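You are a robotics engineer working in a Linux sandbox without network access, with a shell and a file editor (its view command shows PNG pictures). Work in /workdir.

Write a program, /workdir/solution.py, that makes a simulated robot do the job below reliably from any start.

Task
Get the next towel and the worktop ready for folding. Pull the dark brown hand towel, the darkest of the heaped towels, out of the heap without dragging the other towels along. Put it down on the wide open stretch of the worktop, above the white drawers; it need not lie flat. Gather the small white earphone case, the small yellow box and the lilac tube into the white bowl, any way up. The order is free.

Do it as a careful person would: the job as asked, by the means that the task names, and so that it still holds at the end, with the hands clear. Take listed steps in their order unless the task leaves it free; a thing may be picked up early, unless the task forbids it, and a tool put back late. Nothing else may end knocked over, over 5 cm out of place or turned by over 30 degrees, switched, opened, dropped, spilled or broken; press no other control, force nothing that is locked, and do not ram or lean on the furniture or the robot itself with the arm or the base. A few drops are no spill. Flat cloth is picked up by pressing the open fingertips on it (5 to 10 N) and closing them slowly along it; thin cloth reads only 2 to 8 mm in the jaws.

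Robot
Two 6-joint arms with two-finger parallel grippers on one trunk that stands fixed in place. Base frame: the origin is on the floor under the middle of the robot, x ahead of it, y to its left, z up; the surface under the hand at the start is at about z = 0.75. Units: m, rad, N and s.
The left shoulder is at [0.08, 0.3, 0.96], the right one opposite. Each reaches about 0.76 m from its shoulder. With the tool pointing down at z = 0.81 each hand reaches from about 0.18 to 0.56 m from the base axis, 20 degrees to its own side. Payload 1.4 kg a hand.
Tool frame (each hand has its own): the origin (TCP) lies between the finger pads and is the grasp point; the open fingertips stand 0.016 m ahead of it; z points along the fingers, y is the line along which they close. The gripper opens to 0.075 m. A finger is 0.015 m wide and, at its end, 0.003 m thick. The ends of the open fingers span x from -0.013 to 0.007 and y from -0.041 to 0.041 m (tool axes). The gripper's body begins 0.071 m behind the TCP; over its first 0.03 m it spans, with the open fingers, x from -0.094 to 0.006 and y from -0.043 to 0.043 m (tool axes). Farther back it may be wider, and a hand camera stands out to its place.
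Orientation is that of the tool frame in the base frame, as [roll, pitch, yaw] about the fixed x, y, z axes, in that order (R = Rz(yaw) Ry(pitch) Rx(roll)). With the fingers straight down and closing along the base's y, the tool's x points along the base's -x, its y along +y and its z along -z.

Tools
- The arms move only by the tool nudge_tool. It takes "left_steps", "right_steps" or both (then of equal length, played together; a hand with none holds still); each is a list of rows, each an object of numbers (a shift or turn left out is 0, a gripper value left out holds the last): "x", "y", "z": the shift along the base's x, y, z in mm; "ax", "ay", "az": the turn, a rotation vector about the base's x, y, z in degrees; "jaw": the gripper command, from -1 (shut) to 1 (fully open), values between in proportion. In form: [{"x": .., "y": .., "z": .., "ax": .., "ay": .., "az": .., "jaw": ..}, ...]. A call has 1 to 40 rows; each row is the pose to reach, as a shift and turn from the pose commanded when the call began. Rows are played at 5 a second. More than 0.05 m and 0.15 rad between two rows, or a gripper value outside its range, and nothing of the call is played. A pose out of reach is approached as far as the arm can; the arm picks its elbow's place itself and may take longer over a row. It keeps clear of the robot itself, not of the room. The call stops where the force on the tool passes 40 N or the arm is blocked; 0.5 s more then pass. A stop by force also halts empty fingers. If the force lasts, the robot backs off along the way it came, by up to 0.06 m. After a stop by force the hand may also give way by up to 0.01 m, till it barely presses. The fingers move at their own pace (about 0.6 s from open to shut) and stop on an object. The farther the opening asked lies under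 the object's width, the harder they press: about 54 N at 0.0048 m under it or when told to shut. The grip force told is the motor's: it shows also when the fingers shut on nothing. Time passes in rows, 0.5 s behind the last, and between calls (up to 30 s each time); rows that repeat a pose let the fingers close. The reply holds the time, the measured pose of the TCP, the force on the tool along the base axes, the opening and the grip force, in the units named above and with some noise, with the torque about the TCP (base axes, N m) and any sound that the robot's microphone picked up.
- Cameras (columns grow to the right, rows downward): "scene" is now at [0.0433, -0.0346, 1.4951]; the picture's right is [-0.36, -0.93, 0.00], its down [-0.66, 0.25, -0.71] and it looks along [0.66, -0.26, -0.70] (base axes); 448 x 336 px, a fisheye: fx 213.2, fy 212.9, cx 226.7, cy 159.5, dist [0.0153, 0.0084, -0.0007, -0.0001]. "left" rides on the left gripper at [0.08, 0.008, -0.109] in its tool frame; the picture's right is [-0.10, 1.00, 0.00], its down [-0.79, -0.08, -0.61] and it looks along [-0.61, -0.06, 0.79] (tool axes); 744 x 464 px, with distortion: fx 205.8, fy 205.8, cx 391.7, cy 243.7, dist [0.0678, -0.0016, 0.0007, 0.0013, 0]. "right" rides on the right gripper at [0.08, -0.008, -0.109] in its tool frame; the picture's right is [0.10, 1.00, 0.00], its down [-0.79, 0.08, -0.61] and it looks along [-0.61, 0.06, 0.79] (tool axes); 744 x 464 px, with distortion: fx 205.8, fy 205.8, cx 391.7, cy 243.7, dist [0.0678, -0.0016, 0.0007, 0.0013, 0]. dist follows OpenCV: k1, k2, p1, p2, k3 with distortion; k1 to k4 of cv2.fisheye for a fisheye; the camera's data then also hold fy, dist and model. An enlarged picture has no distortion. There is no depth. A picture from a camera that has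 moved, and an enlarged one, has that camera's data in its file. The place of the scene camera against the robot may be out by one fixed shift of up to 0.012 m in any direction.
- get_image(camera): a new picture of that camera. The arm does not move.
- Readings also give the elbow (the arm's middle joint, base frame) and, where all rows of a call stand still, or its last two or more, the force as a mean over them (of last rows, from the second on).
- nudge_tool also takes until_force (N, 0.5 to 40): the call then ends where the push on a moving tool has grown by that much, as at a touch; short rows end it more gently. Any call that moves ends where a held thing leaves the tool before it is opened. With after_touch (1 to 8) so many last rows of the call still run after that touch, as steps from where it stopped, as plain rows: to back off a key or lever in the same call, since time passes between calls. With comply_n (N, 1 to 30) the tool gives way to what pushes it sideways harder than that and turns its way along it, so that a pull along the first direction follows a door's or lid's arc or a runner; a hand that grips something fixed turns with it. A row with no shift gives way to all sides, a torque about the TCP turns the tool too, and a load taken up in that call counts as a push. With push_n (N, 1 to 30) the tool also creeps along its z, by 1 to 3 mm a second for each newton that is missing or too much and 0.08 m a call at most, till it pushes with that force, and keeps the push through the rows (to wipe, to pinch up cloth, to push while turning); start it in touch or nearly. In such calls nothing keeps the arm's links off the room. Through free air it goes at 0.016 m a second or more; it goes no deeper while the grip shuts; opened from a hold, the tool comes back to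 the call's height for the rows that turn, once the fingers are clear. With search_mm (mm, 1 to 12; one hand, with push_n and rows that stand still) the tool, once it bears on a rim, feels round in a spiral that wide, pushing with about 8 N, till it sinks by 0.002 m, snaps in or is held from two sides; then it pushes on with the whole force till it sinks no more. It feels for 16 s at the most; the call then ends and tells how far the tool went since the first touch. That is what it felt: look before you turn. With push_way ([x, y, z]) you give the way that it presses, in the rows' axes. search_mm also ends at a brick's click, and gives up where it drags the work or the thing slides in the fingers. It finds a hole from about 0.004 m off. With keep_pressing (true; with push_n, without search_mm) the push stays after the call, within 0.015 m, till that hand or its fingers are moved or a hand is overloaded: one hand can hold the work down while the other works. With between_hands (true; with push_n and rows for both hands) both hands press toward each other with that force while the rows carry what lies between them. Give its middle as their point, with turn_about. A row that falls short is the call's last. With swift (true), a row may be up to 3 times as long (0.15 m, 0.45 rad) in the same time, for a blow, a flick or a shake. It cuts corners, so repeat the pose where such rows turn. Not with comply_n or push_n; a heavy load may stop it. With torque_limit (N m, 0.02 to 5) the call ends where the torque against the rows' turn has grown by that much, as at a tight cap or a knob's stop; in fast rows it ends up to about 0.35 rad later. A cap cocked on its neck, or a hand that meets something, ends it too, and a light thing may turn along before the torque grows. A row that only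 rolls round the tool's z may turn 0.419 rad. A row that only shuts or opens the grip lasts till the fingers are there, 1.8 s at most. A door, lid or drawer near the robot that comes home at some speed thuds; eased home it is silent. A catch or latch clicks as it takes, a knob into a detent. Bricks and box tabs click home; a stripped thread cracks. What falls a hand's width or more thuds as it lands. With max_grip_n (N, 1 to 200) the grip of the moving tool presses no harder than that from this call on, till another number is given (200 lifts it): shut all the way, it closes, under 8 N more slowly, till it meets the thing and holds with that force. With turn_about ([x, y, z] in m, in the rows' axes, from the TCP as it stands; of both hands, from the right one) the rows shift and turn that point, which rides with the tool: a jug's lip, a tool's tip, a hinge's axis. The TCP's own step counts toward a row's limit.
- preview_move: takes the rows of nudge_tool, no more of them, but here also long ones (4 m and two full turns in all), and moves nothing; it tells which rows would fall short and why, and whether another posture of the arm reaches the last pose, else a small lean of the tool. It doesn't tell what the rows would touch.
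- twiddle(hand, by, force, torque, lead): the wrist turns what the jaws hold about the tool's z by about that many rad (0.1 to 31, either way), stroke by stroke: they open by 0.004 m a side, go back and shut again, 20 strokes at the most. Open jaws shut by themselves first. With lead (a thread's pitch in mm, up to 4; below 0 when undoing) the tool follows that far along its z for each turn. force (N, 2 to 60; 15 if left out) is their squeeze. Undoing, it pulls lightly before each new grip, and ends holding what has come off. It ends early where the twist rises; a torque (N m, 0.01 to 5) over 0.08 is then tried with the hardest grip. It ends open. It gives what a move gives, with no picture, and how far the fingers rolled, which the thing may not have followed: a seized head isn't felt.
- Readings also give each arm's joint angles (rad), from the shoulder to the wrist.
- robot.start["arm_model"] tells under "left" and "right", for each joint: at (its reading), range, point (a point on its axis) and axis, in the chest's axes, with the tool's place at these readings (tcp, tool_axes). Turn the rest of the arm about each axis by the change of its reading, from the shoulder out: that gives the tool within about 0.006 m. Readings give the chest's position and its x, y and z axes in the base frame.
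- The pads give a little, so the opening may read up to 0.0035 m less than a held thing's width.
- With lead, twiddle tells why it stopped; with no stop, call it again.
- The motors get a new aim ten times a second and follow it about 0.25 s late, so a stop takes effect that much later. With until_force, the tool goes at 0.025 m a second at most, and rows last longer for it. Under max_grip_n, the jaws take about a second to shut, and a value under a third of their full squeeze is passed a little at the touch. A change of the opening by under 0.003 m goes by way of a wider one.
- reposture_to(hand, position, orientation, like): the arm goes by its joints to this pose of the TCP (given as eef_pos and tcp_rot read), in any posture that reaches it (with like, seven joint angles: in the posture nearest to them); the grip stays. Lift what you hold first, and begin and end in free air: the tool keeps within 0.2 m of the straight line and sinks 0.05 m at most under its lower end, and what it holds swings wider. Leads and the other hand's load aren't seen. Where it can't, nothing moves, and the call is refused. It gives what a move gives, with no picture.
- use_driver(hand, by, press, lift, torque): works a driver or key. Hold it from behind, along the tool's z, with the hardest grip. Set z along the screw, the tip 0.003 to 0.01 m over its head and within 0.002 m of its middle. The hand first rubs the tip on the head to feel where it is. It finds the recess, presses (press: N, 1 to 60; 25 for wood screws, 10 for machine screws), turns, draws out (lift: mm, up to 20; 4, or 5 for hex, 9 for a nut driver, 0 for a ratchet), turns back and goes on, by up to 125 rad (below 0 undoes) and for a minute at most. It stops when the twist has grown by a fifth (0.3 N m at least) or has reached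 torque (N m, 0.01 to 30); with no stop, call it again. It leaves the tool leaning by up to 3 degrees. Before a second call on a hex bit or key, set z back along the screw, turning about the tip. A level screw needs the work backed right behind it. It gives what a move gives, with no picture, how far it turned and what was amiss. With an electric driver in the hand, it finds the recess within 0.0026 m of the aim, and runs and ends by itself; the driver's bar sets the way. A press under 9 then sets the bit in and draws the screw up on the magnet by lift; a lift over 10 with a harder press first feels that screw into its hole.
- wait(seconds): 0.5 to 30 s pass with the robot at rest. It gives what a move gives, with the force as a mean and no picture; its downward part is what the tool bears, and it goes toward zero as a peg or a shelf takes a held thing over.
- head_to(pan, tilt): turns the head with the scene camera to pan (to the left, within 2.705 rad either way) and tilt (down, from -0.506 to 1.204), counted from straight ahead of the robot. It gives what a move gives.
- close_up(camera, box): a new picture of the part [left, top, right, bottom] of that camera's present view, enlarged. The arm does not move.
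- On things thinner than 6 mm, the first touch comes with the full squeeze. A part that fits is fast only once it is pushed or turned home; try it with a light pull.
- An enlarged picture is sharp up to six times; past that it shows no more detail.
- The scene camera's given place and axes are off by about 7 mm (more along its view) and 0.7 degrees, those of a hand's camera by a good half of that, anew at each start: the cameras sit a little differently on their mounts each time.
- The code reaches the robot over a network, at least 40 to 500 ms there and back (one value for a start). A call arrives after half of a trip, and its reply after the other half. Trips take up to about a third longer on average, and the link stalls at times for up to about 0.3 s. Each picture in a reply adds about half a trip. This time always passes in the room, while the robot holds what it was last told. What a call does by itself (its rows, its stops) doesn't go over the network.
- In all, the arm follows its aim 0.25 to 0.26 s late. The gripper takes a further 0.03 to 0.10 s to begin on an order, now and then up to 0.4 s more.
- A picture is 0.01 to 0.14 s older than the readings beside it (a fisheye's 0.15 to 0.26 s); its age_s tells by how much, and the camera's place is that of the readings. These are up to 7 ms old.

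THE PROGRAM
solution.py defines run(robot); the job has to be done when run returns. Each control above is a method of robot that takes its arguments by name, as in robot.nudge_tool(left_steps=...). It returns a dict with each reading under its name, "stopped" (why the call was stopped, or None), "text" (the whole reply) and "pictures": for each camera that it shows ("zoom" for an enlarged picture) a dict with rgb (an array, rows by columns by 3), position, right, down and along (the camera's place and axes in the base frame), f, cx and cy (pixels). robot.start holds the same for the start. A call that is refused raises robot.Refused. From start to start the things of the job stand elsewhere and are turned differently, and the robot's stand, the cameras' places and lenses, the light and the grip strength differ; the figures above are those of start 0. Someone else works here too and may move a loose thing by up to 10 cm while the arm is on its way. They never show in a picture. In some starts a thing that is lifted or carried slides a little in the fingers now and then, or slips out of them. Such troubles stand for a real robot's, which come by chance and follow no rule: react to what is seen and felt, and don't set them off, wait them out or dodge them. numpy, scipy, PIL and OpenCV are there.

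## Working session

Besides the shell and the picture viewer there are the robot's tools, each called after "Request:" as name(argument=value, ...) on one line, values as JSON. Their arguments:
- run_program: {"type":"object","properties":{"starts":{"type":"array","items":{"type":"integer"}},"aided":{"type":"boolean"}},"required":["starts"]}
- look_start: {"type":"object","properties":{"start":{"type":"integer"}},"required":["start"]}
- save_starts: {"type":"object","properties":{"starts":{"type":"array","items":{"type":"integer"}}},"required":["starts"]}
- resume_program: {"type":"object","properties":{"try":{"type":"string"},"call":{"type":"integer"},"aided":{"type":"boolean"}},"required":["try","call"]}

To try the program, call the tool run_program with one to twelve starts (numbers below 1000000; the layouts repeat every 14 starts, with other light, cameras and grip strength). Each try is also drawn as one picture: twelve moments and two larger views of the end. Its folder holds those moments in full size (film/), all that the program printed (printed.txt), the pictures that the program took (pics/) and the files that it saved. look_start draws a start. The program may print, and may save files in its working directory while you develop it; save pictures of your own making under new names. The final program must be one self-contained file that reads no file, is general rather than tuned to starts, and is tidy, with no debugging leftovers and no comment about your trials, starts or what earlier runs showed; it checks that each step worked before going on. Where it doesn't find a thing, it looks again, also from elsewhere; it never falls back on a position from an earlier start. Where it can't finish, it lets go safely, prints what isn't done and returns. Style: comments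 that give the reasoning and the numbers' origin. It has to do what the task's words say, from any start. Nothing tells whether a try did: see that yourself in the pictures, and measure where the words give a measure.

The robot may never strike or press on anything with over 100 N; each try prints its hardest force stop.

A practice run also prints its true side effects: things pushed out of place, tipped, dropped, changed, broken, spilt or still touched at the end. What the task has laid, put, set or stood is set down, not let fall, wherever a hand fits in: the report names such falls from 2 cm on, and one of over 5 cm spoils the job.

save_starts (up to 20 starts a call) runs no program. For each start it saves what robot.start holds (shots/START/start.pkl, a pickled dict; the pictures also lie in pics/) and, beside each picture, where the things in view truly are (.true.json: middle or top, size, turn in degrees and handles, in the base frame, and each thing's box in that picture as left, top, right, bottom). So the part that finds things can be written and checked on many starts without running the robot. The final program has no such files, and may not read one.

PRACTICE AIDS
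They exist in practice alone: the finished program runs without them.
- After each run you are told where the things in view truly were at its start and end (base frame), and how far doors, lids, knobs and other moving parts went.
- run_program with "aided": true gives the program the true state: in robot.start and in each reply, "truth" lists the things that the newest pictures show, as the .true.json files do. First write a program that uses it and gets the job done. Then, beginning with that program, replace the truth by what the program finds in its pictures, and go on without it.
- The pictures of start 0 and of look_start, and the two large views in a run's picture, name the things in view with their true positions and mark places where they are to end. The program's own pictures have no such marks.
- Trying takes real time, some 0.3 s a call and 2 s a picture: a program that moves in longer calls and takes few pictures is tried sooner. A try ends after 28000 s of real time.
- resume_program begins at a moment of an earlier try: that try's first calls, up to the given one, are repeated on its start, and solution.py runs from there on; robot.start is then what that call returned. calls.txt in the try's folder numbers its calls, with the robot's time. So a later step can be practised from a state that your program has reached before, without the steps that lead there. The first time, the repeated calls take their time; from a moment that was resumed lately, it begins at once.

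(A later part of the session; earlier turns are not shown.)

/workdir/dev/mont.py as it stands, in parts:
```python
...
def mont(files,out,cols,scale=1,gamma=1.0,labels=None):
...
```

```bash
cd /workdir && cut -c1-200 runs/029_start2014/calls.txt
```

```text
1 0.1 s preview_move
2 3.6 s nudge_tool
3 3.7 s preview_move
4 7.0 s nudge_tool
5 8.3 s head_to
6 8.5 s close_up
7 13.8 s nudge_tool
8 14.0 s preview_move
9 18.3 s nudge_tool
10 18.4 s get_image
11 19.2 s preview_move
12 20.9 s nudge_tool
13 21.1 s get_image
14 21.6 s preview_move
15 24.2 s nudge_tool
16 24.4 s get_image
17 27.4 s nudge_tool
18 27.6 s preview_move
19 29.5 s nudge_tool
20 30.5 s nudge_tool
21 30.7 s preview_move
22 34.9 s nudge_tool
23 36.1 s head_to
24 36.2 s close_up
25 41.2 s nudge_tool
26 41.3 s preview_move
27 46.0 s nudge_tool
28 46.2 s preview_move
29 47.4 s nudge_tool
30 47.6 s get_image
31 48.3 s preview_move
32 50.0 s nudge_tool
33 50.1 s get_image
34 50.5 s preview_move
35 53.0 s nudge_tool
36 53.1 s get_image
37 56.6 s nudge_tool
38 56.8 s preview_move
39 58.6 s nudge_tool
40 58.9 s preview_move
41 61.6 s nudge_tool
42 61.8 s get_image
43 62.8 s preview_move
44 66.0 s nudge_tool
45 67.2 s nudge_tool
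46 67.3 s preview_move
47 69.2 s nudge_tool
48 69.3 s get_image
49 70.6 s preview_move
50 75.3 s nudge_tool
51 75.5 s preview_move
52 78.4 s nudge_tool
53 79.4 s nudge_tool
54 79.6 s preview_move
55 84.3 s nudge_tool
56 84.4 s preview_move
57 86.1 s nudge_tool
58 86.2 s get_image
59 86.6 s preview_move
60 87.7 s nudge_tool
61 87.9 s get_image
62 88.3 s preview_move
63 89.9 s nudge_tool
64 90.1 s get_image
65 90.5 s preview_move
66 92.9 s nudge_tool
67 93.1 s get_image
68 96.3 s nudge_tool
69 96.5 s preview_move
70 98.3 s nudge_tool
71 98.6 s preview_move
72 103.3 s nudge_tool
73 103.6 s preview_move
74 104.5 s nudge_tool
75 104.7 s get_image
76 105.8 s preview_move
77 108.9 s nudge_tool
78 109.9 s nudge_tool
79 110.1 s preview_move
80 112.0 s nudge_tool
81 112.1 s get_image
82 113.6 s preview_move
83 116.4 s nudge_tool
84 117.5 s nudge_tool
85 117.7 s preview_move
86 122.4 s nudge_tool
87 122.6 s preview_move
88 125.2 s nudge_tool
89 125.4 s get_image
90 125.8 s preview_move
91 127.7 s nudge_tool
92 127.9 s get_image
93 128.2 s preview_move
94 130.7 s nudge_tool
95 130.8 s get_image
96 134.2 s nudge_tool
97 134.3 s preview_move
98 136.7 s nudge_tool
99 137.0 s preview_move
100 139.9 s nudge_tool
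101 140.0 s get_image
102 141.1 s preview_move
103 142.2 s nudge_tool
104 142.3 s get_image
105 143.5 s preview_move
106 144.8 s nudge_tool
107 144.9 s get_image
108 146.0 s preview_move
109 149.5 s nudge_tool
110 149.6 s preview_move
111 152.7 s nudge_tool
112 153.8 s nudge_tool
113 154.0 s preview_move
114 154.1 s preview_move
115 155.8 s nudge_tool
116 156.0 s preview_move
117 160.6 s nudge_tool
118 160.8 s preview_move
119 163.5 s nudge_tool
120 164.6 s head_to
121 164.8 s close_up
122 169.5 s nudge_tool
123 169.7 s preview_move
124 173.7 s nudge_tool
125 173.9 s get_image
126 174.3 s preview_move
127 175.4 s nudge_tool
128 175.5 s get_image
129 176.0 s preview_move
130 177.7 s nudge_tool
131 177.9 s get_image
132 178.3 s preview_move
133 180.8 s nudge_tool
134 181.0 s get_image
135 184.5 s nudge_tool
136 184.7 s preview_move
137 186.6 s nudge_tool
138 186.8 s preview_move
139 190.1 s nudge_tool
140 190.3 s get_image
141 191.4 s preview_move
142 194.0 s nudge_tool
143 195.1 s nudge_tool
144 195.2 s preview_move
145 196.7 s nudge_tool
146 196.9 s get_image
147 198.4 s preview_move
148 201.2 s nudge_tool
149 202.4 s head_to
150 202.6 s close_up
151 208.0 s head_to
152 208.1 s close_up
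153 209.8 s head_to
154 209.9 s get_image
155 211.1 s nudge_tool
156 211.2 s preview_move
157 213.7 s nudge_tool
158 213.8 s get_image
159 214.1 s preview_move
160 215.4 s nudge_tool
161 215.5 s get_image
162 215.8 s preview_move
163 218.4 s nudge_tool
164 220.0 s nudge_tool
165 222.5 s nudge_tool
166 222.7 s preview_move
167 223.9 s nudge_tool
168 224.1 s preview_move
169 225.6 s nudge_tool
170 225.8 s preview_move
171 227.2 s nudge_tool
172 227.4 s preview_move
173 228.9 s nudge_tool
174 229.1 s preview_move
175 230.8 s nudge_tool
176 230.9 s preview_move
177 232.6 s nudge_tool
178 232.8 s preview_move
179 236.2 s nudge_tool
180 236.4 s preview_move
181 241.1 s nudge_tool
182 241.2 s preview_move
183 242.6 s nudge_tool
184 243.7 s nudge_tool
185 243.8 s preview_move
186 245.7 s nudge_tool
187 245.9 s preview_move
188 250.0 s nudge_tool
189 251.2 s head_to
190 251.4 s close_up
```

View /workdir/runs/029_start2014/film.png

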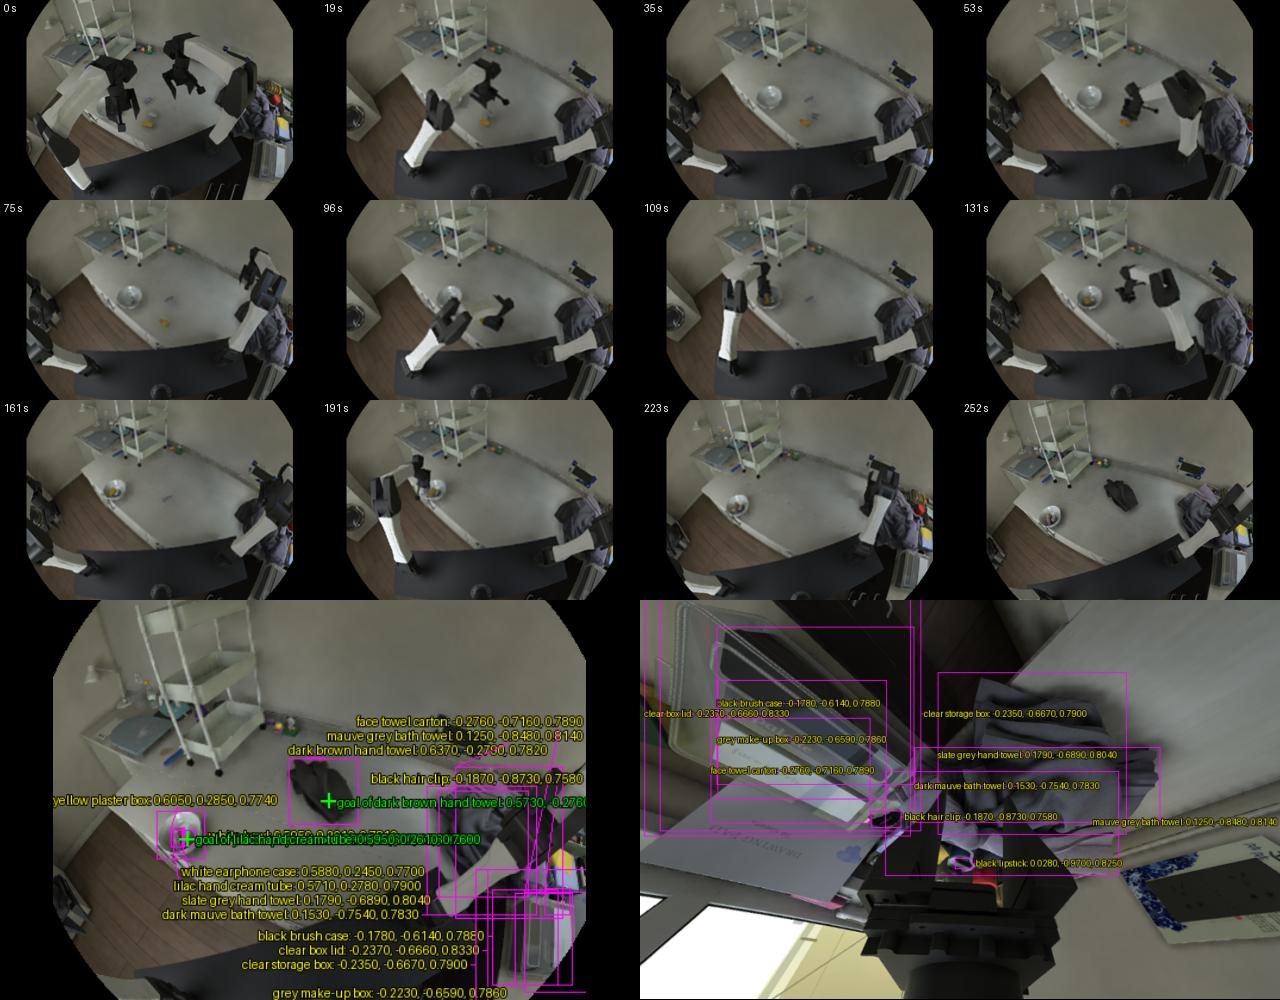

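```bash
cd /workdir && cat src/10_head.py src/30_arm.py src/40_plan.py
```

```text
"""Clear the worktop into the white bowl, then lay the dark brown towel on it.

The small things go first, because they lie where the towel is to go.  The head
camera finds everything roughly; the hand camera then aims the fingers, since
the hand truly sits up to 6 degrees off its readings.  Units: m, rad, N.
"""
from collections import namedtuple
from itertools import product

import cv2
import numpy as np
from scipy import ndimage
from scipy.spatial.transform import Rotation

TABLE = 0.75                                  # height of the worktop (given)
UP = np.array([0.0, 0.0, 1.0])

# Length, width and height as the things lie.  "corner" rounds the outline; by "margin"
# the length and width look smaller in pictures (rounded edges, the tube's white cap).
Kind = namedtuple("Kind", "name length width height corner margin")
CASE = Kind("white earphone case", 0.052, 0.031, 0.027, 0.007, (0.002, 0.003))
BOX = Kind("yellow box", 0.060, 0.028, 0.026, 0.001, (0, 0))
TUBE = Kind("lilac tube", 0.075, 0.021, 0.016, 0.004, (0.009, 0))
KINDS = (CASE, BOX, TUBE)                     # the thin tube last: it can lie on the others

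# The bowl: radius of the rim and of the flat floor, their heights over the worktop.
RIM_RADIUS, RIM_HEIGHT = 0.085, 0.061
FLOOR_RADIUS, FLOOR_HEIGHT = 0.036, 0.007

# Something seen: its middle (x, y), the heading of its length, the quality of the match.
Seen = namedtuple("Seen", "xy yaw score")
# The bowl also has the height at which it seems to stand and the tilt that it seems to have.
Bowl = namedtuple("Bowl", "xy foot tilt score")


class Trouble(Exception):
    """A step could not be done; the message says why."""


def rot(axes, angles):
    """Rotation matrices for turns about the named axes, each carried by the one before."""
    angles = np.stack(np.broadcast_arrays(*angles), -1).astype(float)
    flat = Rotation.from_euler(axes, angles.reshape(-1, len(axes))).as_matrix()
    return flat.reshape(angles.shape[:-1] + (3, 3))


def turn_between(first, second):
    """The rotation vector, in base axes, that takes one orientation to another."""
    return Rotation.from_matrix(second @ first.T).as_rotvec()


def turned(points, yaw):
    """Points of the plane turned about the origin."""
    return points @ np.array([direction(yaw), direction(yaw + np.pi / 2)])


def direction(angle):
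    return np.stack([np.cos(angle), np.sin(angle)], -1)


def heading(vector):
    return np.arctan2(vector[..., 1], vector[..., 0])


def half_turn(angle):
    """An angle between two lines (not arrows), within 90 degrees either way."""
    return (angle + np.pi / 2) % np.pi - np.pi / 2


def at(xy, z):
    """Points of the plane raised to a height."""
    xy = np.asarray(xy, float)
    return np.concatenate([xy, np.broadcast_to(z, xy.shape[:-1])[..., None]], -1)


def length(vector):
    return np.linalg.norm(vector, axis=-1)


def best_of(candidates):
    return max(candidates, key=lambda seen: seen.score, default=None)


# ------------------------------------------------------------------ the arms

# Link lengths and joint ranges are those of robot.start["arm_model"].
SHOULDER = {"left": np.array([0.06, 0.3, 0.96]), "right": np.array([0.06, -0.3, 0.96])}
HIP, UPPER_ARM, WRIST = 0.02, 0.264, 0.074
FOREARM, FOREARM_BEND = np.hypot(0.245, 0.06), np.arctan2(0.06, 0.245)
TCP_OFFSET = np.array([0.044, 0.0, 0.1663])   # from the wrist's middle, in tool axes
TOOL_AXES = np.array([[0.0, 0, 1], [0, 1, 0], [-1, 0, 0]])
# The elbow is kept 0.2 rad short of straight, where the arm sags and wanders.
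LOWEST = np.array([-2.58, -1.535, FOREARM_BEND + 0.2, -1.535, -1.535, -2.059])
HIGHEST = np.array([2.58, 2.059, 3.054, 1.535, 1.535, 2.059])
FULL_OPENING = 0.075
ROW_TURN = 0.12                               # a fifth under the 0.15 rad allowed to a row

Pose = namedtuple("Pose", "xyz axes")


def raised(pose, height, way=UP):
    """The pose that much higher; `way` is the shift for each unit of height."""
    return Pose(pose.xyz + height * way, pose.axes)


def backed_off(pose, distance):
    return Pose(pose.xyz - distance * pose.axes[:, 2], pose.axes)


def landing(pose, way=UP):
    """The last 3 cm down to a pose, 5 mm to a row: at 25 mm a second a touch is no knock."""
    return [raised(pose, height, way) for height in np.linspace(0.03, 0, 7)]


def aimed(yaw, pitch=0.0, roll=0.0):
    """Tool axes with the fingers down and closing across the heading `yaw`.

    pitch swings the fingertips toward that heading, roll to its left.
    """
    return rot("ZYX", (yaw, -pitch, roll)) @ np.diag([-1.0, 1.0, -1.0])


def forward(side, joints):
    """The tool's pose at these joint angles."""
    swing, lift, elbow, pitch, yaw, roll = np.moveaxis(joints, -1, 0)
    fore = lift + elbow - FOREARM_BEND
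    slope = lift + elbow + pitch - np.pi / 2
    out = HIP + UPPER_ARM * np.sin(lift) + FOREARM * np.sin(fore) + WRIST * np.cos(slope)
    high = UPPER_ARM * np.cos(lift) + FOREARM * np.cos(fore) - WRIST * np.sin(slope)
    axes = rot("Z", (swing,)) @ rot("YZX", (slope, yaw, roll)) @ TOOL_AXES
    wrist = at(direction(swing) * out[..., None], high)
    return Pose(SHOULDER[side] + wrist + axes @ TCP_OFFSET, axes)


def inverse(side, xyz, axes):
    """The joint angles for tool poses, elbow up, and their least distance from a joint's limit."""
    wrist = xyz - axes @ TCP_OFFSET - SHOULDER[side]
    swing = heading(wrist)
    local = rot("Z", (-swing,)) @ axes @ TOOL_AXES.T
    slope = np.arctan2(-local[..., 2, 0], local[..., 0, 0])
    yaw = np.arcsin(np.clip(local[..., 1, 0], -1, 1))
    roll = np.arctan2(-local[..., 1, 2], local[..., 1, 1])
    out = length(wrist[..., :2]) - HIP - WRIST * np.cos(slope)
    high = wrist[..., 2] + WRIST * np.sin(slope)
    bend = np.arccos(np.clip((out ** 2 + high ** 2 - UPPER_ARM ** 2 - FOREARM ** 2)
                             / (2 * UPPER_ARM * FOREARM), -1, 1))
    lift = (np.arctan2(out, high)
            - np.arctan2(FOREARM * np.sin(bend), UPPER_ARM + FOREARM * np.cos(bend)))
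    elbow = bend + FOREARM_BEND
    joints = np.stack([swing, lift, elbow, slope - lift - elbow + np.pi / 2, yaw, roll], -1)
    return joints, np.minimum(joints - LOWEST, HIGHEST - joints).min(-1)


def from_shoulder(side, xy):
    """Distance and heading of a place from an arm's first axis."""
    way = xy - SHOULDER[side][:2]
    return length(way), heading(way)


def reach_out(side, distance, yaw, z, least=0.0):
    """The pose at that distance, heading and height with the least pitch the arm allows."""
    xyz = at(SHOULDER[side][:2] + distance * direction(yaw), z)
    choices = aimed(yaw, np.arange(least, 2.0, 0.05))
    able = inverse(side, xyz, choices)[1] > 0.1
    return Pose(xyz, choices[able.argmax()]) if able.any() else None


class Arm:
    """One arm.  Rows count from the robot's last command, so that is kept here as `aim`."""

    def __init__(self, robot, side):
        self.robot, self.side, self.readings = robot, side, robot.start
        self.aim = self.pose()
        self.parked = False

    def pose(self):
        return Pose(np.array(self.readings[self.side + "_eef_pos"]),
                    Rotation.from_euler("xyz", self.readings[self.side + "_tcp_rot"]).as_matrix())

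    def off_aim(self):
        return length(self.pose().xyz - self.aim.xyz)

    def opening(self):
        return self.readings[self.side + "_width"]

    def grips(self, least, most):
        """Whether the jaws press on something that wide; halted halfway, they read under 3 N."""
        return least < self.opening() < most and self.readings[self.side + "_finger_force"] > 3

    def look(self):
        return self.robot.get_image(camera=self.side)["pictures"][self.side]

    def give_up(self, reason):
        """After a stop the robot counts from where the hand is, so `aim` has to as well."""
        self.readings = self.robot.wait(seconds=1)      # emptied jaws run shut
        self.aim = self.pose()
        raise Trouble(reason)

    def nudge(self, rows, **options):
        try:
            self.readings = self.robot.nudge_tool(**{self.side + "_steps": rows}, **options)
        except self.robot.Refused as refusal:
            self.give_up(refusal)
        if self.readings["stopped"]:
            self.give_up(self.readings["stopped"])

    def set_jaws(self, *openings, **options):
        self.nudge([{"jaw": 2 * opening / FULL_OPENING - 1} for opening in openings], **options)

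    def row_to(self, pose):
        shift = 1000 * (pose.xyz - self.aim.xyz)
        turn = np.degrees(turn_between(self.aim.axes, pose.axes))
        return dict(zip(("x", "y", "z", "ax", "ay", "az"), shift.tolist() + turn.tolist()))

    def reaches(self, poses):
        rows = [self.row_to(pose) for pose in poses]
        preview = self.robot.preview_move(**{self.side + "_steps": rows})
        return f"{self.side} hand would fall short" not in preview["text"]

    def play(self, poses):
        """Run through poses, 20 to a call, so that no row turns over 180 degrees from the first."""
        self.parked = False
        for first in range(0, len(poses), 20):
            part = poses[first:first + 20]
            # A row out of reach ends a call without a word, and only the preview tells
            # that from the sag of the soft joints.
            reached = self.reaches(part)
            self.nudge([self.row_to(pose) for pose in part])
            self.aim = part[-1]
            if not reached and self.off_aim() > 0.02:
                self.give_up(f"the {self.side} arm fell short")

    def line(self, *goals, step=0.03):
        """Move straight from goal to goal."""
        poses, last = [], self.aim
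        for goal in goals:
            shift, turn = goal.xyz - last.xyz, turn_between(last.axes, goal.axes)
            count = int(max(length(shift) / step, length(turn) / ROW_TURN)) + 1
            for share in np.arange(1, count + 1) / count:
                axes = Rotation.from_rotvec(share * turn).as_matrix() @ last.axes
                poses.append(Pose(last.xyz + share * shift, axes))
            last = goal
        self.play(poses)

    def swing(self, *goals, step=0.04):
        """Move from goal to goal joint by joint, which stays in reach, and never dip between."""
        poses, last = [], self.aim
        for goal in goals:
            ends = [inverse(self.side, *end)[0] for end in (last, goal)]
            xyz, axes = forward(self.side, np.linspace(*ends, 400))
            xyz[0], axes[0] = last
            xyz[:, 2] = np.maximum(xyz[:, 2], min(last.xyz[2], goal.xyz[2]))
            turns = Rotation.from_matrix(axes[1:] @ axes[:-1].transpose(0, 2, 1)).magnitude()
            shifts = length(np.diff(xyz, axis=0))
            effort = np.cumsum(np.maximum(shifts / step, turns / ROW_TURN)) + 1e-9      # in rows
            count = int(effort[-1]) + 1
            marks = np.searchsorted(effort, effort[-1] * np.arange(1, count) / count) + 1
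            poses += [Pose(xyz[mark], axes[mark]) for mark in marks] + [goal]
            last = goal
        self.play(poses)

    def trim(self):
        """In free air: count from where the hand is, so that the next move makes up for its sag.

        Up to 5 mm and 0.04 rad are the joints' friction, which changes with each move.
        """
        xyz, axes = self.pose()
        self.aim = Pose(xyz if self.off_aim() > 0.005 else self.aim.xyz,
                        axes if length(turn_between(axes, self.aim.axes)) > 0.04 else self.aim.axes)

    def rise(self):
        """Go up, if need be, till the fingers are 60 mm over the bowl's rim.

        Far out the way leans toward the shoulder, as the arm reaches less far higher up.
        Near the chest it leads straight up, back along the fingers, or else forward.
        """
        xyz, axes = self.aim
        if xyz[2] < 0.87:
            shifts = (-0.02 * direction(from_shoulder(self.side, xyz[:2])[1]), (0, 0),
                      (xyz[2] - 0.89) * axes[:2, 2] / max(-axes[2, 2], 0.5), (0.05, 0), (0.12, 0))
            goals = [Pose(at(xyz[:2] + shift, 0.89), axes) for shift in shifts]
            self.line(next((goal for goal in goals if self.reaches([goal])), goals[1]))

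    def park(self):
        """Hold the hand high at the robot's side, out of the head camera's view of the worktop."""
        if not self.parked:
            self.rise()
            distance, yaw = (0.3, -1.65) if self.side == "right" else (0.23, 0.7)
            self.swing(reach_out(self.side, distance, yaw, 1.02))
            self.parked = True


# ------------------------------------------------------------------ grasps and releases

Block = namedtuple("Block", "kind xy yaw top")           # a thing in the way of the fingers
# way: back from the pose for each unit of height; shape: the Kind, turned as it is held.
Grasp = namedtuple("Grasp", "pose way yaw shape opening cost")
Release = namedtuple("Release", "hover pose block")

HOVER = 0.12          # from this height the hand camera sees 12 cm all round the thing
CLOSE = 0.055         # the lowest look with the fingertips still well over the things
BOWL_HOVER = 0.89     # TCP height at which a held thing clears the rim by 4 cm or more


def hand_points(opening):
    """Points on the hand, in tool axes; the first four are the fingertips' corners."""
    # The finger's slanted edge and its thickness are given at both ends.
    sections = zip(np.linspace(0.016, -0.071, 9), np.linspace(0.003, 0.028, 9),
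                   (-0.013, -0.018, -0.022, -0.029, -0.036, -0.046, -0.056, -0.075, -0.094))
    half = [(x, opening / 2 + thick, z) for z, thick, edge in sections for x in (edge, 0.007)]
    half += [(-0.094, 0.02, -0.071), (-0.094, 0.043, -0.1), (0.007, 0.043, -0.1),      # the body
             (0.06, 0.03, -0.118), (0.1, 0.03, -0.09), (0.115, 0.03, -0.115),          # the camera
             (-0.075, 0.03, -0.19), (-0.015, 0.03, -0.19)]                             # the wrist
    return np.array([(x, side * y, z) for x, y, z in half for side in (1, -1)])


def underside(kind):
    """A grid of points on the face that a thing lies on, its length along x."""
    return np.array(list(product(np.linspace(-0.45, 0.45, 5) * kind.length,
                                 np.linspace(-0.45, 0.45, 3) * kind.width)))


def ground(xy, bowl, blocks, margin):
    """The height of what stands at these places, everything widened by a margin."""
    off_middle = length(xy - bowl.xy)
    up_the_wall = np.clip((off_middle + margin - FLOOR_RADIUS) / (RIM_RADIUS - FLOOR_RADIUS), 0, 1)
    # The wall curves up from the flat floor; the power is read off pictures of the bowl.
    shell = FLOOR_HEIGHT + (RIM_HEIGHT - FLOOR_HEIGHT) * up_the_wall ** 1.5
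    height = np.where(off_middle < RIM_RADIUS + margin + 0.003, shell, 0)
    for kind, middle, yaw, top in blocks:
        local = np.abs(turned(xy - middle, -yaw)) - margin
        over = (local[..., 0] < kind.length / 2) & (local[..., 1] < kind.width / 2)
        height = np.maximum(height, top * over)
    return height


def resting_in(bowl, kind, seen):
    """The Block for a thing seen on the bowl's floor, its place counted from the bowl's middle."""
    foot = ground(seen.xy + turned(underside(kind), seen.yaw), bowl, [], 0).mean()
    return Block(kind, seen.xy - bowl.xy, seen.yaw, foot + kind.height)


def bowl_pitch(side, bowl):
    """By how much that hand must lean to reach into the bowl; infinite if it cannot."""
    distance, yaw = from_shoulder(side, bowl.xy)
    pose = reach_out(side, distance - 0.01, yaw, TABLE + 0.03)
    pitch = np.arccos(min(1, -pose.axes[2, 2])) if pose else np.inf
    return pitch if pitch < 1.1 else np.inf


def clear_of_robot(points):
    """How far points stay from the room that the arms keep round the chest and shoulders.

    The chest is a slab that overhangs the worktop.  The figures are where preview_move
    stops the hand.
    """
    x, y, z = np.moveaxis(points, -1, 0)
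    chest = np.maximum(x - 0.164, np.abs(z - 0.825) - 0.035)
    shoulder = np.maximum(np.hypot(x - 0.06, np.abs(y) - 0.3) - 0.06, z - 1.05)
    return np.minimum(chest, shoulder).min(-1)


def plan_grasp(side, kind, seen, bowl, blocks, present=None):
    """That hand's best way to take a thing: across its width, end to end or askew; or None.

    Pitch keeps the pads flat on the thing and is even wanted where the hand must lean
    at the bowl, so that the thing arrives about level.  Roll makes one finger miss the
    thing's foot and is used only for reach or room.  The hand comes straight down or,
    to get under the chest's edge, slanting along its fingers.
    """
    slanting, flip, pitch, roll = np.array(list(product(
        (0, 1), (0, np.pi), np.radians(range(-40, 31, 10)), np.radians(range(-30, 31, 6))))).T
    lean = bowl_pitch(side, bowl)
    awkward = (0.7 * lean + 0.6 * np.abs(pitch - min(0.6 * lean, 0.35))
               + 0.05 / kind.height * np.abs(roll) + 0.2 * slanting)
    # Right at the chest only a hand in line with x fits, however the thing is turned.
    span = np.ptp(turned(outline_of(kind), seen.yaw), axis=0)
    holds = ((kind, 0, 0), (kind._replace(length=kind.width, width=kind.length), np.pi / 2, 0.3),
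             (kind._replace(length=span[0], width=span[1]), -seen.yaw, 1.2))
    # Room on each side of the thing: 17 mm if there is space, as the aim may be 8 mm off.
    rooms = ((0.017, 0.0), (0.011, 0.15), (0.007, 0.4))
    found = []
    for (shape, turn, bulk), (room, worry) in product(holds, rooms):
        opening, yaw = shape.width + 2 * room, seen.yaw + turn + flip
        if opening > FULL_OPENING:
            continue
        axes = aimed(yaw, pitch, roll)
        points = hand_points(opening) @ axes.transpose(0, 2, 1)
        # The fingertips, not the TCP, must come down evenly on both sides.
        across = direction(yaw + np.pi / 2)
        aside = (points[:, :4, :2].mean(1) * across).sum(1, keepdims=True) * across
        xyz = at(seen.xy - aside, TABLE - points[:, :4, 2].min(1))
        points += xyz[:, None]
        clash = (TABLE + ground(points[..., :2], bowl, blocks, 0.007) - points[..., 2]).max(1)
        way = at(-(slanting * np.tan(pitch))[:, None] * direction(yaw), 1)
        clear = np.min([clear_of_robot(points + height * way[:, None])
                        for height in np.linspace(0, HOVER, 7)], axis=0)
        joints, spare = inverse(side, xyz, axes)
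        spare = np.minimum(spare, inverse(side, xyz + HOVER * way, axes)[1])
        # Costs are weighed as radians of lean; touching a neighbour or the robot costs most.
        cost = (awkward + bulk + worry + 60 * (np.maximum(clash, 0) + np.maximum(0.015 - clear, 0))
                + 0.1 * np.abs(joints[:, 5]) + 2 * np.maximum(0.15 - spare, 0))
        if present is not None:     # a change of plan costs a new look
            cost += 0.8 * Rotation.from_matrix(axes @ present.T).magnitude()
        cost[(spare < 0.03) | (clear < 0)] = np.inf
        i = cost.argmin()
        found.append(Grasp(Pose(xyz[i], axes[i]), way[i], yaw[i], shape, opening, cost[i]))
    best = min(found, key=lambda grasp: grasp.cost)
    return best if best.cost < np.inf else None


def plan_release(side, kind, held, bowl, blocks, present=None):
    """Where in the bowl a held thing comes to rest with the least fall, or None.

    `held` is its underside in tool axes.  Each pose is lowered till the thing or the hand
    meets the bowl or its contents; the gap then left under the thing is the fall.
    """
    # What lies in the bowl may be 3 mm from where it was seen.
    blocks = [block._replace(kind=block.kind._replace(length=block.kind.length + 0.006,
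                                                      width=block.kind.width + 0.006))
              for block in blocks]
    _, outward = from_shoulder(side, bowl.xy)
    turn, pitch, along, across = np.array(list(product(
        np.radians(range(-60, 61, 15)), np.radians(range(0, 61, 4)),
        (-0.03, -0.02, -0.01, 0, 0.01), np.arange(-0.045, 0.046, 0.005)))).T
    yaw = outward + turn
    axes = aimed(yaw, pitch)
    thing = held @ axes.transpose(0, 2, 1)
    hand = hand_points(kind.width + 0.008) @ axes.transpose(0, 2, 1)
    middle = (bowl.xy + direction(yaw) * along[:, None]
              + direction(yaw + np.pi / 2) * across[:, None])
    xy = middle - thing[..., :2].mean(1)
    under = ground(xy[:, None] + thing[..., :2], bowl, blocks, 0) - thing[..., 2]
    # The fingers' last 3 cm may touch; the rest of the hand keeps its distance.
    tips = ground(xy[:, None] + hand[:, :16, :2], bowl, blocks, 0) - hand[:, :16, 2]
    rest = ground(xy[:, None] + hand[:, 16:, :2], bowl, blocks, 0.01) - hand[:, 16:, 2] + 0.005
    high = np.max([under.max(1), tips.max(1), rest.max(1)], axis=0)
    fall = high - under.mean(1)
    bottom = high + thing[..., 2].mean(1)
    # Costs are weighed as metres of fall: low, level, near the middle and well under the
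    # rim is best, and then a hand that need not lean or turn.
    cost = (fall + 0.3 * bottom + 0.3 * np.ptp(thing[..., 2], axis=1)
            + 0.6 * np.maximum(np.hypot(along, across) - 0.025, 0)
            + 2 * np.maximum(bottom + kind.height - (RIM_HEIGHT - 0.009), 0)
            + 0.012 * pitch + 0.004 * np.abs(turn))
    if not blocks:
        # The first thing leaves half of the floor to the second, and points away from the
        # robot's middle, so that either hand can lay the second alongside it.
        cost += 0.6 * np.abs(np.abs(across) - 0.02) + 0.025 * np.abs(yaw - heading(bowl.xy))
    elif len(blocks) == 1:      # alongside, it matters least where along its length it is held
        cost += 0.012 * np.abs(half_turn(yaw - blocks[0].yaw))
    if present is not None:
        cost += 0.03 * Rotation.from_matrix(axes @ present.T).magnitude()
    # 3 mm too low, so that the thing is sure to bear on something; that is about 1 N.
    xyz = at(xy, bowl.foot + high - 0.003)
    # The way in slants a little, as the arm reaches less far higher up.
    hover = at(xy - 0.025 * direction(yaw), BOWL_HOVER + bowl.foot - TABLE)
    spare = np.minimum(inverse(side, xyz, axes)[1], inverse(side, hover, axes)[1])
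    cost += 0.05 * np.maximum(0.2 - spare, 0)
    cost[spare < 0.03] = np.inf
    i = cost.argmin()
    if cost[i] == np.inf:
        return None
    block = Block(kind, middle[i] - bowl.xy, yaw[i], bottom[i] - fall[i] / 2 + kind.height)
    return Release(Pose(hover[i], axes[i]), Pose(xyz[i], axes[i]), block)
```

```bash
cd /workdir && cat src/50_job.py
```

```text
# ------------------------------------------------------------------ the job

FRONT, FRONT_RADIUS = np.array([0.35, 0.0]), 0.5      # all that either hand can reach ahead
THING_VIEWS = ((-0.1, 0.95), (0.55, 0.95), (-0.75, 0.95))            # pan and tilt of the head
TOWEL_VIEWS = ((-0.75, 0.85), (-0.1, 0.85), (-1.3, 0.85), (0.55, 0.85))
WORKTOP_VIEW = (-0.3, 0.9)
TOWEL_GRIP = (0.0015, 0.03)   # one fold reads 5 mm in the jaws, all of them 15, empty jaws nothing
ZOOM = [117, 50, 337, 270]    # the middle of the head picture, 60 degrees wide and twice as sharp


class Job:
    def __init__(self, robot):
        self.robot = robot
        self.arms = {side: Arm(robot, side) for side in ("right", "left")}
        self.bowl = None
        self.lying = {}           # kind: Seen, for what lies on the worktop
        self.last_seen = {}       # kind: the place where it was last seen or held
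        self.stowed = {}          # kind: Block, for what is in the bowl, from the bowl's middle
        self.failures = []        # (kind, side) of each attempt that failed
        self.towel_done = False

    def park(self, but=None):
        for arm in self.arms.values():
            if arm is not but:
                arm.park()

    def head_picture(self, view, box=ZOOM):
        self.robot.head_to(pan=view[0], tilt=view[1])
        if box is None:
            return self.robot.get_image(camera="scene")["pictures"]["scene"]
        return self.robot.close_up(camera="scene", box=box)["pictures"]["zoom"]

    # -------------------------------------------------------------- the small things

    def survey(self):
        """Find the bowl and what lies beside it, turning the head while something is missing."""
        self.park()
        self.lying, bowl, pics = {}, None, []
        for view in THING_VIEWS:
            pics.append(self.head_picture(view))
            bowl = bowl or find_bowl(pics[-1], FRONT, FRONT_RADIUS)
            while bowl and pics:
                pic = pics.pop()
                self.bowl = bowl
                for kind in [kind for kind in KINDS if kind not in self.lying]:
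                    if seen := find_thing(pic, kind, FRONT, FRONT_RADIUS, bowl):
                        self.stowed.pop(kind, None)
                        self.lying[kind], self.last_seen[kind] = seen, seen.xy
            if bowl and len(self.lying) + len(self.stowed) == len(KINDS):
                return
        if not bowl:
            raise Trouble("the bowl is not to be seen")

    def search(self, kind):
        """Look with a hand camera where the head cannot: in and round the bowl, under the chest."""
        places = [(self.last_seen[kind], 0.13)] if kind in self.last_seen else []
        places += [(self.bowl.xy, 0.22)]
        places += [(np.array([0.22, y]), 0.22) for y in (-0.25, -0.08, 0.08, 0.25)]
        for place, radius in places:
            arm = min(self.arms.values(), key=lambda arm: from_shoulder(arm.side, place)[0])
            # The hand stays 0.3 m ahead of the robot or more, where it has room to turn.
            distance, yaw = from_shoulder(arm.side, np.array([max(place[0], 0.3), place[1]]))
            view = reach_out(arm.side, min(distance, 0.58), yaw, 0.93)
            if place[0] < 0.26 and distance < 0.35:
                # The camera looks ahead of the hand: turned, it sees under the chest's edge.
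                view = Pose(view.xyz, aimed(yaw + np.copysign(1.5, yaw)))
            self.park(but=arm)
            arm.set_jaws(FULL_OPENING)
            arm.swing(view)
            pic = arm.look()
            if seen := find_thing(pic, kind, place, radius, self.bowl):
                self.lying[kind] = seen
                return
            if length(place - self.bowl.xy) < 0.1:
                if seen := find_thing(pic, kind, self.bowl.xy, 0.07, self.bowl, inside=True):
                    self.stowed[kind] = resting_in(self.bowl, kind, seen)
                    return
        raise Trouble(f"the {kind.name} is not to be seen")

    def grasp_for(self, arm, kind, present=None):
        blocks = [Block(other, seen.xy, seen.yaw, other.height)
                  for other, seen in self.lying.items() if other is not kind]
        return plan_grasp(arm.side, kind, self.lying[kind], self.bowl, blocks, present)

    def choose_arm(self, kind):
        """The hand with the easier grasp; one that has failed or must first come counts less."""
        options = []
        for side, arm in self.arms.items():
            if grasp := self.grasp_for(arm, kind):
                # The hand may find the thing 3 cm farther out than the head did, and from
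                # 0.55 m on it has to lean more for each centimetre.
                stretch = 8 * max(0, from_shoulder(side, self.lying[kind].xy)[0] - 0.52)
                failed = self.failures.count((kind, side))
                options.append((grasp.cost + stretch + 0.1 * arm.parked + 0.3 * failed, side))
        if not options:
            raise Trouble(f"no hand can take the {kind.name} to the bowl")
        return self.arms[min(options)[1]]

    def straddle(self, arm, kind):
        """Come down with the open fingers on both sides of a thing, looking at each stage.

        Each look corrects the aim.  A correction larger than the camera's own error at that
        height means that the thing has been moved, and the hand starts again from above.
        """
        errors = (0.03, 0.013)      # of the aim before the look from HOVER and from CLOSE
        stage, present, opening, misses = 0, None, None, 0
        for _ in range(10):
            grasp = self.grasp_for(arm, kind, present)
            if grasp is None:
                raise Trouble(f"the {kind.name} lies out of the {arm.side} hand's reach")
            if stage == 2 and length(turn_between(present, grasp.pose.axes)) > 0.3:
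                stage = 1
            if stage == 0:
                arm.rise()
            if grasp.opening != opening:
                opening = grasp.opening
                arm.set_jaws(opening)
            if stage == 0:
                arm.swing(raised(grasp.pose, HOVER, grasp.way))
            else:
                rest = landing(grasp.pose, grasp.way) if stage == 2 else []
                arm.line(raised(grasp.pose, CLOSE, grasp.way), *rest, step=0.015)
            present, pic = grasp.pose.axes, arm.look()
            before = self.lying[kind]
            seen = (find_thing(pic, kind, before.xy, 0.13, self.bowl) if stage == 0 else
                    find_thing(pic, kind, before.xy, 0.04))
            if seen:
                self.lying[kind], self.last_seen[kind] = seen, seen.xy
            elif stage == 0:
                raise Trouble(f"the {kind.name} is not under the hand")
            if stage == 2:
                # The fingers may hide the thing here; then the grip itself will tell.
                off = self.lying[kind].xy - before.xy + (grasp.pose.xyz - arm.pose().xyz)[:2]
                along, across = turned(off, -grasp.yaw)
                room = (opening - grasp.shape.width) / 2
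                if abs(along) < grasp.shape.length / 4 and abs(across) < room + 0.003:
                    return grasp, along
                stage = 0
                continue
            arm.trim()
            if stage == 0:
                self.update_neighbours(pic, kind)
            # If it shows from above but twice not from lower down, it is hidden, not gone.
            misses += not seen
            shift = length(seen.xy - before.xy) if seen else np.inf if misses < 2 else 0
            stage = stage + 1 if shift < errors[stage] else stage if shift < 0.03 else 0
        raise Trouble(f"the {kind.name} does not lie still")

    def update_neighbours(self, pic, kind):
        """The hand camera also tells best where the things next to the fingers lie."""
        for other, before in self.lying.items():
            if other is not kind and length(before.xy - self.lying[kind].xy) < 0.12:
                self.lying[other] = find_thing(pic, other, before.xy, 0.04, self.bowl) or before

    @staticmethod
    def holds(arm, shape):
        """The pads give by 3.5 mm, and a thing that lies on its side is up to 5 mm narrower."""
        return arm.grips(shape.height - 0.006, shape.width + 0.008)

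    def check_hold(self, arm, shape):
        if not self.holds(arm, shape):
            raise Trouble("it is not in the fingers")

    def hover_over_bowl(self, arm, shape, held, contents):
        """Bring a held thing over the bowl until a look from there agrees with the plan."""
        bowl, present, settled = self.bowl._replace(foot=TABLE), None, False
        for attempt in range(6):
            blocks = [block._replace(xy=bowl.xy + block.xy) for block in contents]
            release = plan_release(arm.side, shape, held, bowl, blocks, present)
            if release is None:
                raise Trouble(f"the bowl is out of the {arm.side} hand's reach")
            if settled:
                return release
            arm.swing(release.hover, step=0.03)
            self.check_hold(arm, shape)
            arm.trim()
            present = release.pose.axes
            seen = find_bowl(arm.look(), bowl.xy, 0.12, pivot=arm.pose().xyz)
            if seen:
                settled = length(seen.xy - bowl.xy) < 0.03
                # The fitted height is uncertain by as much as it is large, so half is taken.
                bowl = seen._replace(foot=TABLE + np.clip((seen.foot - TABLE) / 2, -0.003, 0.01))
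            else:
                # Without the hand camera, two agreeing looks by the head must do.
                seen = find_bowl(self.head_picture(THING_VIEWS[0]), FRONT, FRONT_RADIUS)
                settled = bool(seen and attempt and length(seen.xy - bowl.xy) < 0.015)
                bowl = seen._replace(foot=TABLE) if seen else bowl
            if length(bowl.xy - self.bowl.xy) > 0.035:
                self.bowl = bowl
        raise Trouble("the bowl is not to be seen under the hand")

    def lower_into_bowl(self, arm, shape, held):
        """Lower a held thing till it bears on something, and elsewhere if that is too high."""
        contents = list(self.stowed.values())
        for attempts_left in (2, 1, 0):
            release = self.hover_over_bowl(arm, shape, held, contents)
            arm.line(release.hover, *landing(release.pose), step=0.02)
            self.check_hold(arm, shape)
            # The soft arm stays about 8 mm over its aim even where all is as planned.
            early = max(0, arm.pose().xyz[2] - release.pose.xyz[2] - 0.008)
            top = release.block.top + early
            if top - shape.height / 2 < RIM_HEIGHT - 0.005 or not attempts_left:
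                return release._replace(block=release.block._replace(top=top))
            contents.append(release.block._replace(top=top - shape.height))
            arm.line(release.hover, step=0.02)

    def look_into_bowl(self, arm, latest):
        """See that the latest thing has stayed in, and where things have slid to, for the next."""
        pic, pivot = arm.look(), arm.pose().xyz
        bowl = find_bowl(pic, self.bowl.xy, 0.12, pivot)
        if bowl is None:
            return                                  # the head's last survey will tell
        pic = levelled(pic, bowl, pivot)
        for kind in list(self.stowed):
            seen = find_thing(pic, kind, bowl.xy, 0.05, bowl, inside=True)
            # A poorer match than this means that it leans; then the plan is the better guess.
            if seen and seen.score > 0.78:
                self.stowed[kind] = resting_in(bowl, kind, seen)
            elif kind is latest and not seen and find_thing(pic, kind, bowl.xy, 0.2, bowl):
                del self.stowed[kind]
                raise Trouble("it lies beside the bowl")

    def stow(self, arm, kind):
        """Take one thing from the worktop and set it down in the bowl."""
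        self.park(but=arm)
        grasp, along = self.straddle(arm, kind)
        try:
            # 20 N holds these light things well and dents neither the card box nor the tube.
            arm.set_jaws(0, 0, 0, max_grip_n=20)
            self.check_hold(arm, grasp.shape)
            xyz, axes = arm.pose()
            foot = at(xyz[:2] + turned(underside(grasp.shape) + (along, 0), grasp.yaw), TABLE)
            del self.lying[kind]
            arm.line(raised(arm.aim, BOWL_HOVER - 0.015 - arm.aim.xyz[2], grasp.way), step=0.02)
            self.check_hold(arm, grasp.shape)
            release = self.lower_into_bowl(arm, grasp.shape, (foot - xyz) @ axes)
        except Trouble:
            self.put_back(arm, grasp)
            raise
        finally:
            self.last_seen[kind] = arm.pose().xyz[:2]
        arm.set_jaws(min(arm.opening() + 0.01, FULL_OPENING))
        self.stowed[kind] = release.block
        arm.line(release.hover, step=0.02)
        self.look_into_bowl(arm, kind)

    def put_back(self, arm, grasp):
        """Let go safely: what is still in the fingers goes back to where it lay."""
        if self.holds(arm, grasp.shape) and length(arm.aim.xyz - grasp.pose.xyz) > 0.03:
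            arm.rise()
            arm.swing(raised(grasp.pose, HOVER, grasp.way), step=0.03)
            arm.line(*landing(grasp.pose, grasp.way), step=0.015)
        if arm.opening() > 0.005:
            arm.set_jaws(min(arm.opening() + 0.02, FULL_OPENING))

    def gather(self):
        """Put all the small things into the bowl; after any mishap, look at everything anew."""
        while True:
            self.survey()
            todo = [kind for kind in KINDS if kind not in self.stowed
                    and sum(failed is kind for failed, _ in self.failures) < 5]
            if not todo:
                return
            for kind in todo:
                arm = None
                try:
                    if kind not in self.lying:
                        self.search(kind)
                    if kind in self.lying:
                        arm = self.choose_arm(kind)
                        self.stow(arm, kind)
                except Trouble as trouble:
                    print(f"{kind.name}: {trouble}")
                    self.failures.append((kind, arm and arm.side))
                    break

    # -------------------------------------------------------------- the towel

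    def find_towel(self):
        """The best place to pinch the brown towel; the head turns on till it sees a good one."""
        self.park()
        found = []
        for view in TOWEL_VIEWS:
            pic = self.head_picture(view)
            hem = find_hem(pic, 0.55 * direction(view[0]), 0.4)
            if hem and min(from_shoulder(side, hem.xy)[0] for side in SHOULDER) < 0.68:
                found.append(hem)
                if hem.score > 3:       # all brown, straight, near a corner and clear of the others
                    break
        if not found:
            raise Trouble("the brown towel is not to be seen")
        return best_of(found)

    def choose_spot(self, side):
        """The middle of the open stretch, or the nearest roomy place that the hand reaches."""
        pic = self.head_picture(WORKTOP_VIEW, box=None)
        plan, room = open_worktop(pic, np.array([0.5, 0.0]), 0.9)
        if self.bowl:           # white on light grey, it may not show as an obstacle
            room = np.minimum(room, np.maximum(length(plan.xy - self.bowl.xy) - RIM_RADIUS, 0))
        room *= (length(plan.xy) < 0.8) & (plan.xy[..., 0] > 0.2)
        middle = plan.xy[room > 0.7 * room.max()].mean(0)
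        room *= from_shoulder(side, plan.xy)[0] < 0.62
        if room.max() < 0.12:
            raise Trouble("no open stretch of worktop is within reach")
        # The heaped towel is about 0.25 m across; 0.22 m all round leaves it a good margin.
        roomy = plan.xy[room >= min(0.22, 0.9 * room.max())]
        return roomy[length(roomy - middle).argmin()]

    def pinch_pose(self, side, hem):
        """Fingers across the towel's edge, the outer one lower by the folds' 15 mm."""
        _, outward = from_shoulder(side, hem.xy)
        yaw = outward + half_turn(hem.yaw - outward)
        roll = 0.2 * np.sign(np.cos(yaw - hem.yaw))
        # Commanded 20 mm under where the tips land, the soft arm presses with about 9 N.
        xyz = at(hem.xy, TABLE + 0.006)
        # Along the edge the fingers point outward by 0.2 rad, which keeps the hand's body on
        # the near side of the heap.  They lean farther out only where the reach needs it.
        leans = np.outer(np.arange(0, 0.8, 0.05), at(direction(outward - np.pi / 2), 0))
        axes = (Rotation.from_rotvec(leans).as_matrix()
                @ aimed(yaw, 0.2 * np.cos(yaw - outward), roll))
        able = np.minimum(*(inverse(side, xyz + high * UP, axes)[1] for high in (0, 0.06))) > 0.04
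        if not able.any():
            raise Trouble("the brown towel is out of reach")
        return Pose(xyz, axes[able.argmax()])

    def pinch(self, arm, hem):
        """Aim by the hand camera, press the open fingertips on the towel and close them slowly."""
        arm.set_jaws(FULL_OPENING, max_grip_n=200)
        for distance, error in ((0.17, 0.05), (0.1, 0.02)):
            for _ in range(3):
                arm.swing(backed_off(self.pinch_pose(arm.side, hem), distance))
                arm.trim()
                before, hem = hem, find_hem(arm.look(), hem.xy, error + 0.03, hem)
                if hem is None:
                    raise Trouble("the brown towel is not under the hand")
                if length(hem.xy - before.xy) < error:
                    break
        pose = self.pinch_pose(arm.side, hem)
        arm.line(raised(pose, 0.06), raised(pose, 0.045), pose, step=0.015)
        for openings in np.linspace(0.85 * FULL_OPENING, 0, 6).reshape(2, 3):
            arm.set_jaws(*openings)
        self.check_towel(arm)

    @staticmethod
    def check_towel(arm):
        if not arm.grips(*TOWEL_GRIP):
            raise Trouble("the towel is not in the fingers")

    def draw_out_and_lay(self, arm, spot):
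        """Lift the towel straight up, carry it hanging and let it fold onto the spot.

        Pulled sideways it would take the towels that lie on it along; lifted, it lets
        them slide off.  Held by a corner it hangs by up to 0.52 m, hence the height.
        """
        distance, yaw = from_shoulder(arm.side, arm.aim.xyz[:2])
        arm.line(raised(arm.aim, 0.06), step=0.025)
        for height in (0.15, 0.24, 0.33, 0.44, 0.56):
            arm.swing(self.hang(arm, distance, yaw, height), step=0.025)
            self.check_towel(arm)
        # The lower end lands 8 cm beyond the spot and the hand ends as far short of it,
        # so that the towel sinks away from the fingers and not onto them.
        reach, yaw = from_shoulder(arm.side, spot)
        arm.swing(self.hang(arm, min(distance, reach), yaw, 0.56), step=0.03)
        self.check_towel(arm)
        arm.swing(*(self.hang(arm, reach + beyond, yaw, height) for beyond, height in
                    ((0.08, 0.36), (0.04, 0.24), (-0.02, 0.13), (-0.08, 0.04))), step=0.03)

    @staticmethod
    def hang(arm, distance, yaw, height):
        """A pose that high over the worktop and as nearly that far out as the arm reaches."""
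        distance = min(distance, 0.76 - 0.45 * height)      # high and stretched, it sags by 6 cm
        poses = (reach_out(arm.side, out, yaw, TABLE + height, least=0.25)
                 for out in np.arange(distance, 0.1, -0.01))
        return next(pose for pose in poses if pose)

    def towel_lies_at(self, spot):
        """Whether the brown towel lies round the spot, with no other towel at or on it."""
        self.park()
        plan = Plan(self.head_picture((heading(spot), 0.85)), spot, 0.45, TABLE + 0.012, 0.003)
        dark, brown, others = towel_masks(plan)
        patches, _ = ndimage.label(plan.without_specks(dark, 0.006))
        near = patches[brown & (length(plan.xy - spot) < 0.2) & (patches > 0)]
        if not near.size:
            return False
        patch = patches == np.bincount(near).argmax()
        # Folded small it covers 0.02 square metres; the heap is many times larger, and blue.
        return (patch.sum() * plan.cell ** 2 > 0.008 and others[patch].mean() < 0.2
                and length(plan.xy[patch].mean(0) - spot) < 0.16)

    def move_towel(self):
        spot = None
        for _ in range(4):
            try:
                hem = self.find_towel()
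                arm = min(self.arms.values(), key=lambda arm: from_shoulder(arm.side, hem.xy)[0])
                spot = self.choose_spot(arm.side) if spot is None else spot
                try:
                    self.pinch(arm, hem)
                    self.draw_out_and_lay(arm, spot)
                finally:
                    self.let_go_of_towel(arm)
            except Trouble as trouble:
                print(f"brown towel: {trouble}")
            self.towel_done = spot is not None and self.towel_lies_at(spot)
            if self.towel_done:
                return

    def let_go_of_towel(self, arm):
        """Open the hand, but low over the worktop if the towel still hangs from it."""
        distance, yaw = from_shoulder(arm.side, arm.aim.xyz[:2])
        try:
            if arm.grips(*TOWEL_GRIP) and arm.aim.xyz[2] > TABLE + 0.06:
                arm.swing(self.hang(arm, distance, yaw, 0.05), step=0.03)
        finally:
            arm.set_jaws(0.05)
        if arm.aim.xyz[2] < TABLE + 0.2:
            arm.swing(self.hang(arm, distance - 0.06, yaw, 0.2), step=0.03)


def run(robot):
    job = Job(robot)
    for step in (job.gather, job.move_towel, job.park):
        try:
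            step()
        except (Trouble, robot.Refused) as trouble:
            print(f"Given up: {trouble}")
    undone = [f"the {kind.name} is not in the bowl" for kind in KINDS if kind not in job.stowed]
    undone += ["the brown towel is not on the open worktop"] * (not job.towel_done)
    print("Not done: " + "; ".join(undone) if undone else "Done.")
```

```bash
cd /workdir && cat dev/mont.py && cat dev/geo.py && python3 -c "
import sys; sys.path.insert(0,'dev')
from mont import mont
d='runs/029_start2014/pics/'
fs=[d+x+'.png' for x in ['052_right','059_right','091_left','098_left','115_right','122_right','125_right','128_right','165_left']]
mont(fs,'/tmp/m1.png',3,0.7,1.0,[f.split('/')[-1] for f in fs])
"
```

```text
import cv2,sys,numpy as np
def mont(files,out,cols,scale=1,gamma=1.0,labels=None):
    ims=[]
    for i,f in enumerate(files):
        im=cv2.imread(f) if isinstance(f,str) else f
        im=(255*(im/255.)**gamma).astype(np.uint8)
        im=cv2.resize(im,None,fx=scale,fy=scale,interpolation=cv2.INTER_CUBIC if scale>1 else cv2.INTER_AREA)
        cv2.putText(im,str(labels[i] if labels else i),(4,16),0,0.55,(0,255,255),1)
        ims.append(im)
    H=max(i.shape[0] for i in ims);W=max(i.shape[1] for i in ims)
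    ims=[np.pad(i,((0,H-i.shape[0]),(0,W-i.shape[1]),(0,0))) for i in ims]
    while len(ims)%cols: ims.append(np.zeros_like(ims[0]))
    cv2.imwrite(out,np.vstack([np.hstack(ims[i:i+cols]) for i in range(0,len(ims),cols)]))
import numpy as np, cv2, json, pickle
def project(pic,P):
    P=np.asarray(P,float); d=P-np.asarray(pic['position'])
    x,y,z=d@np.asarray(pic['right']),d@np.asarray(pic['down']),d@np.asarray(pic['along'])
    m=pic.get('model'); fy=pic.get('fy',pic['f'])
    if m=='fisheye':
        r=np.hypot(x,y)+1e-12; t=np.arctan2(r,z); k=pic['dist']
        s=t*(1+k[0]*t**2+k[1]*t**4+k[2]*t**6+k[3]*t**8)/r; u,v=x*s,y*s
    else:
        z=np.where(z>1e-3,z,np.nan); u,v=x/z,y/z
        if m=='radial':
            k1,k2,p1,p2,k3=pic['dist']; r2=u*u+v*v; r2=np.where(r2<6,r2,np.nan); g=1+k1*r2+k2*r2**2+k3*r2**3
            u,v=u*g+2*p1*u*v+p2*(r2+2*u*u),v*g+p1*(r2+2*v*v)+2*p2*u*v
    return np.stack([pic['cx']+pic['f']*u,pic['cy']+fy*v],-1)
def ortho(pic,x0,x1,y0,y1,z=0.75,res=0.001):
    X,Y=np.meshgrid(np.arange(x1,x0,-res),np.arange(y1,y0,-res),indexing='ij')
    uv=np.nan_to_num(project(pic,np.stack([X,Y,X*0+z],-1)),nan=-99).astype(np.float32)
    return cv2.remap(pic['rgb'],uv[...,0],uv[...,1],cv2.INTER_LINEAR)
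def load(f):
    p=json.load(open(f[:-4]+'.json')); p['rgb']=cv2.imread(f)[...,::-1].copy(); return p
def grid(im,x0,x1,y0,y1,res,step=0.1):
    im=im.copy()
    for x in np.arange(np.ceil(x0/step)*step,x1,step):
        r=int((x1-x)/res); cv2.line(im,(0,r),(im.shape[1],r),(0,120,120),1); cv2.putText(im,'%.2f'%x,(2,r-2),0,.4,(255,255,0))
    for y in np.arange(np.ceil(y0/step)*step,y1,step):
        c=int((y1-y)/res); cv2.line(im,(c,0),(c,im.shape[0]),(0,120,120),1); cv2.putText(im,'%.2f'%y,(c+2,12),0,.4,(255,255,0))
    return im
```

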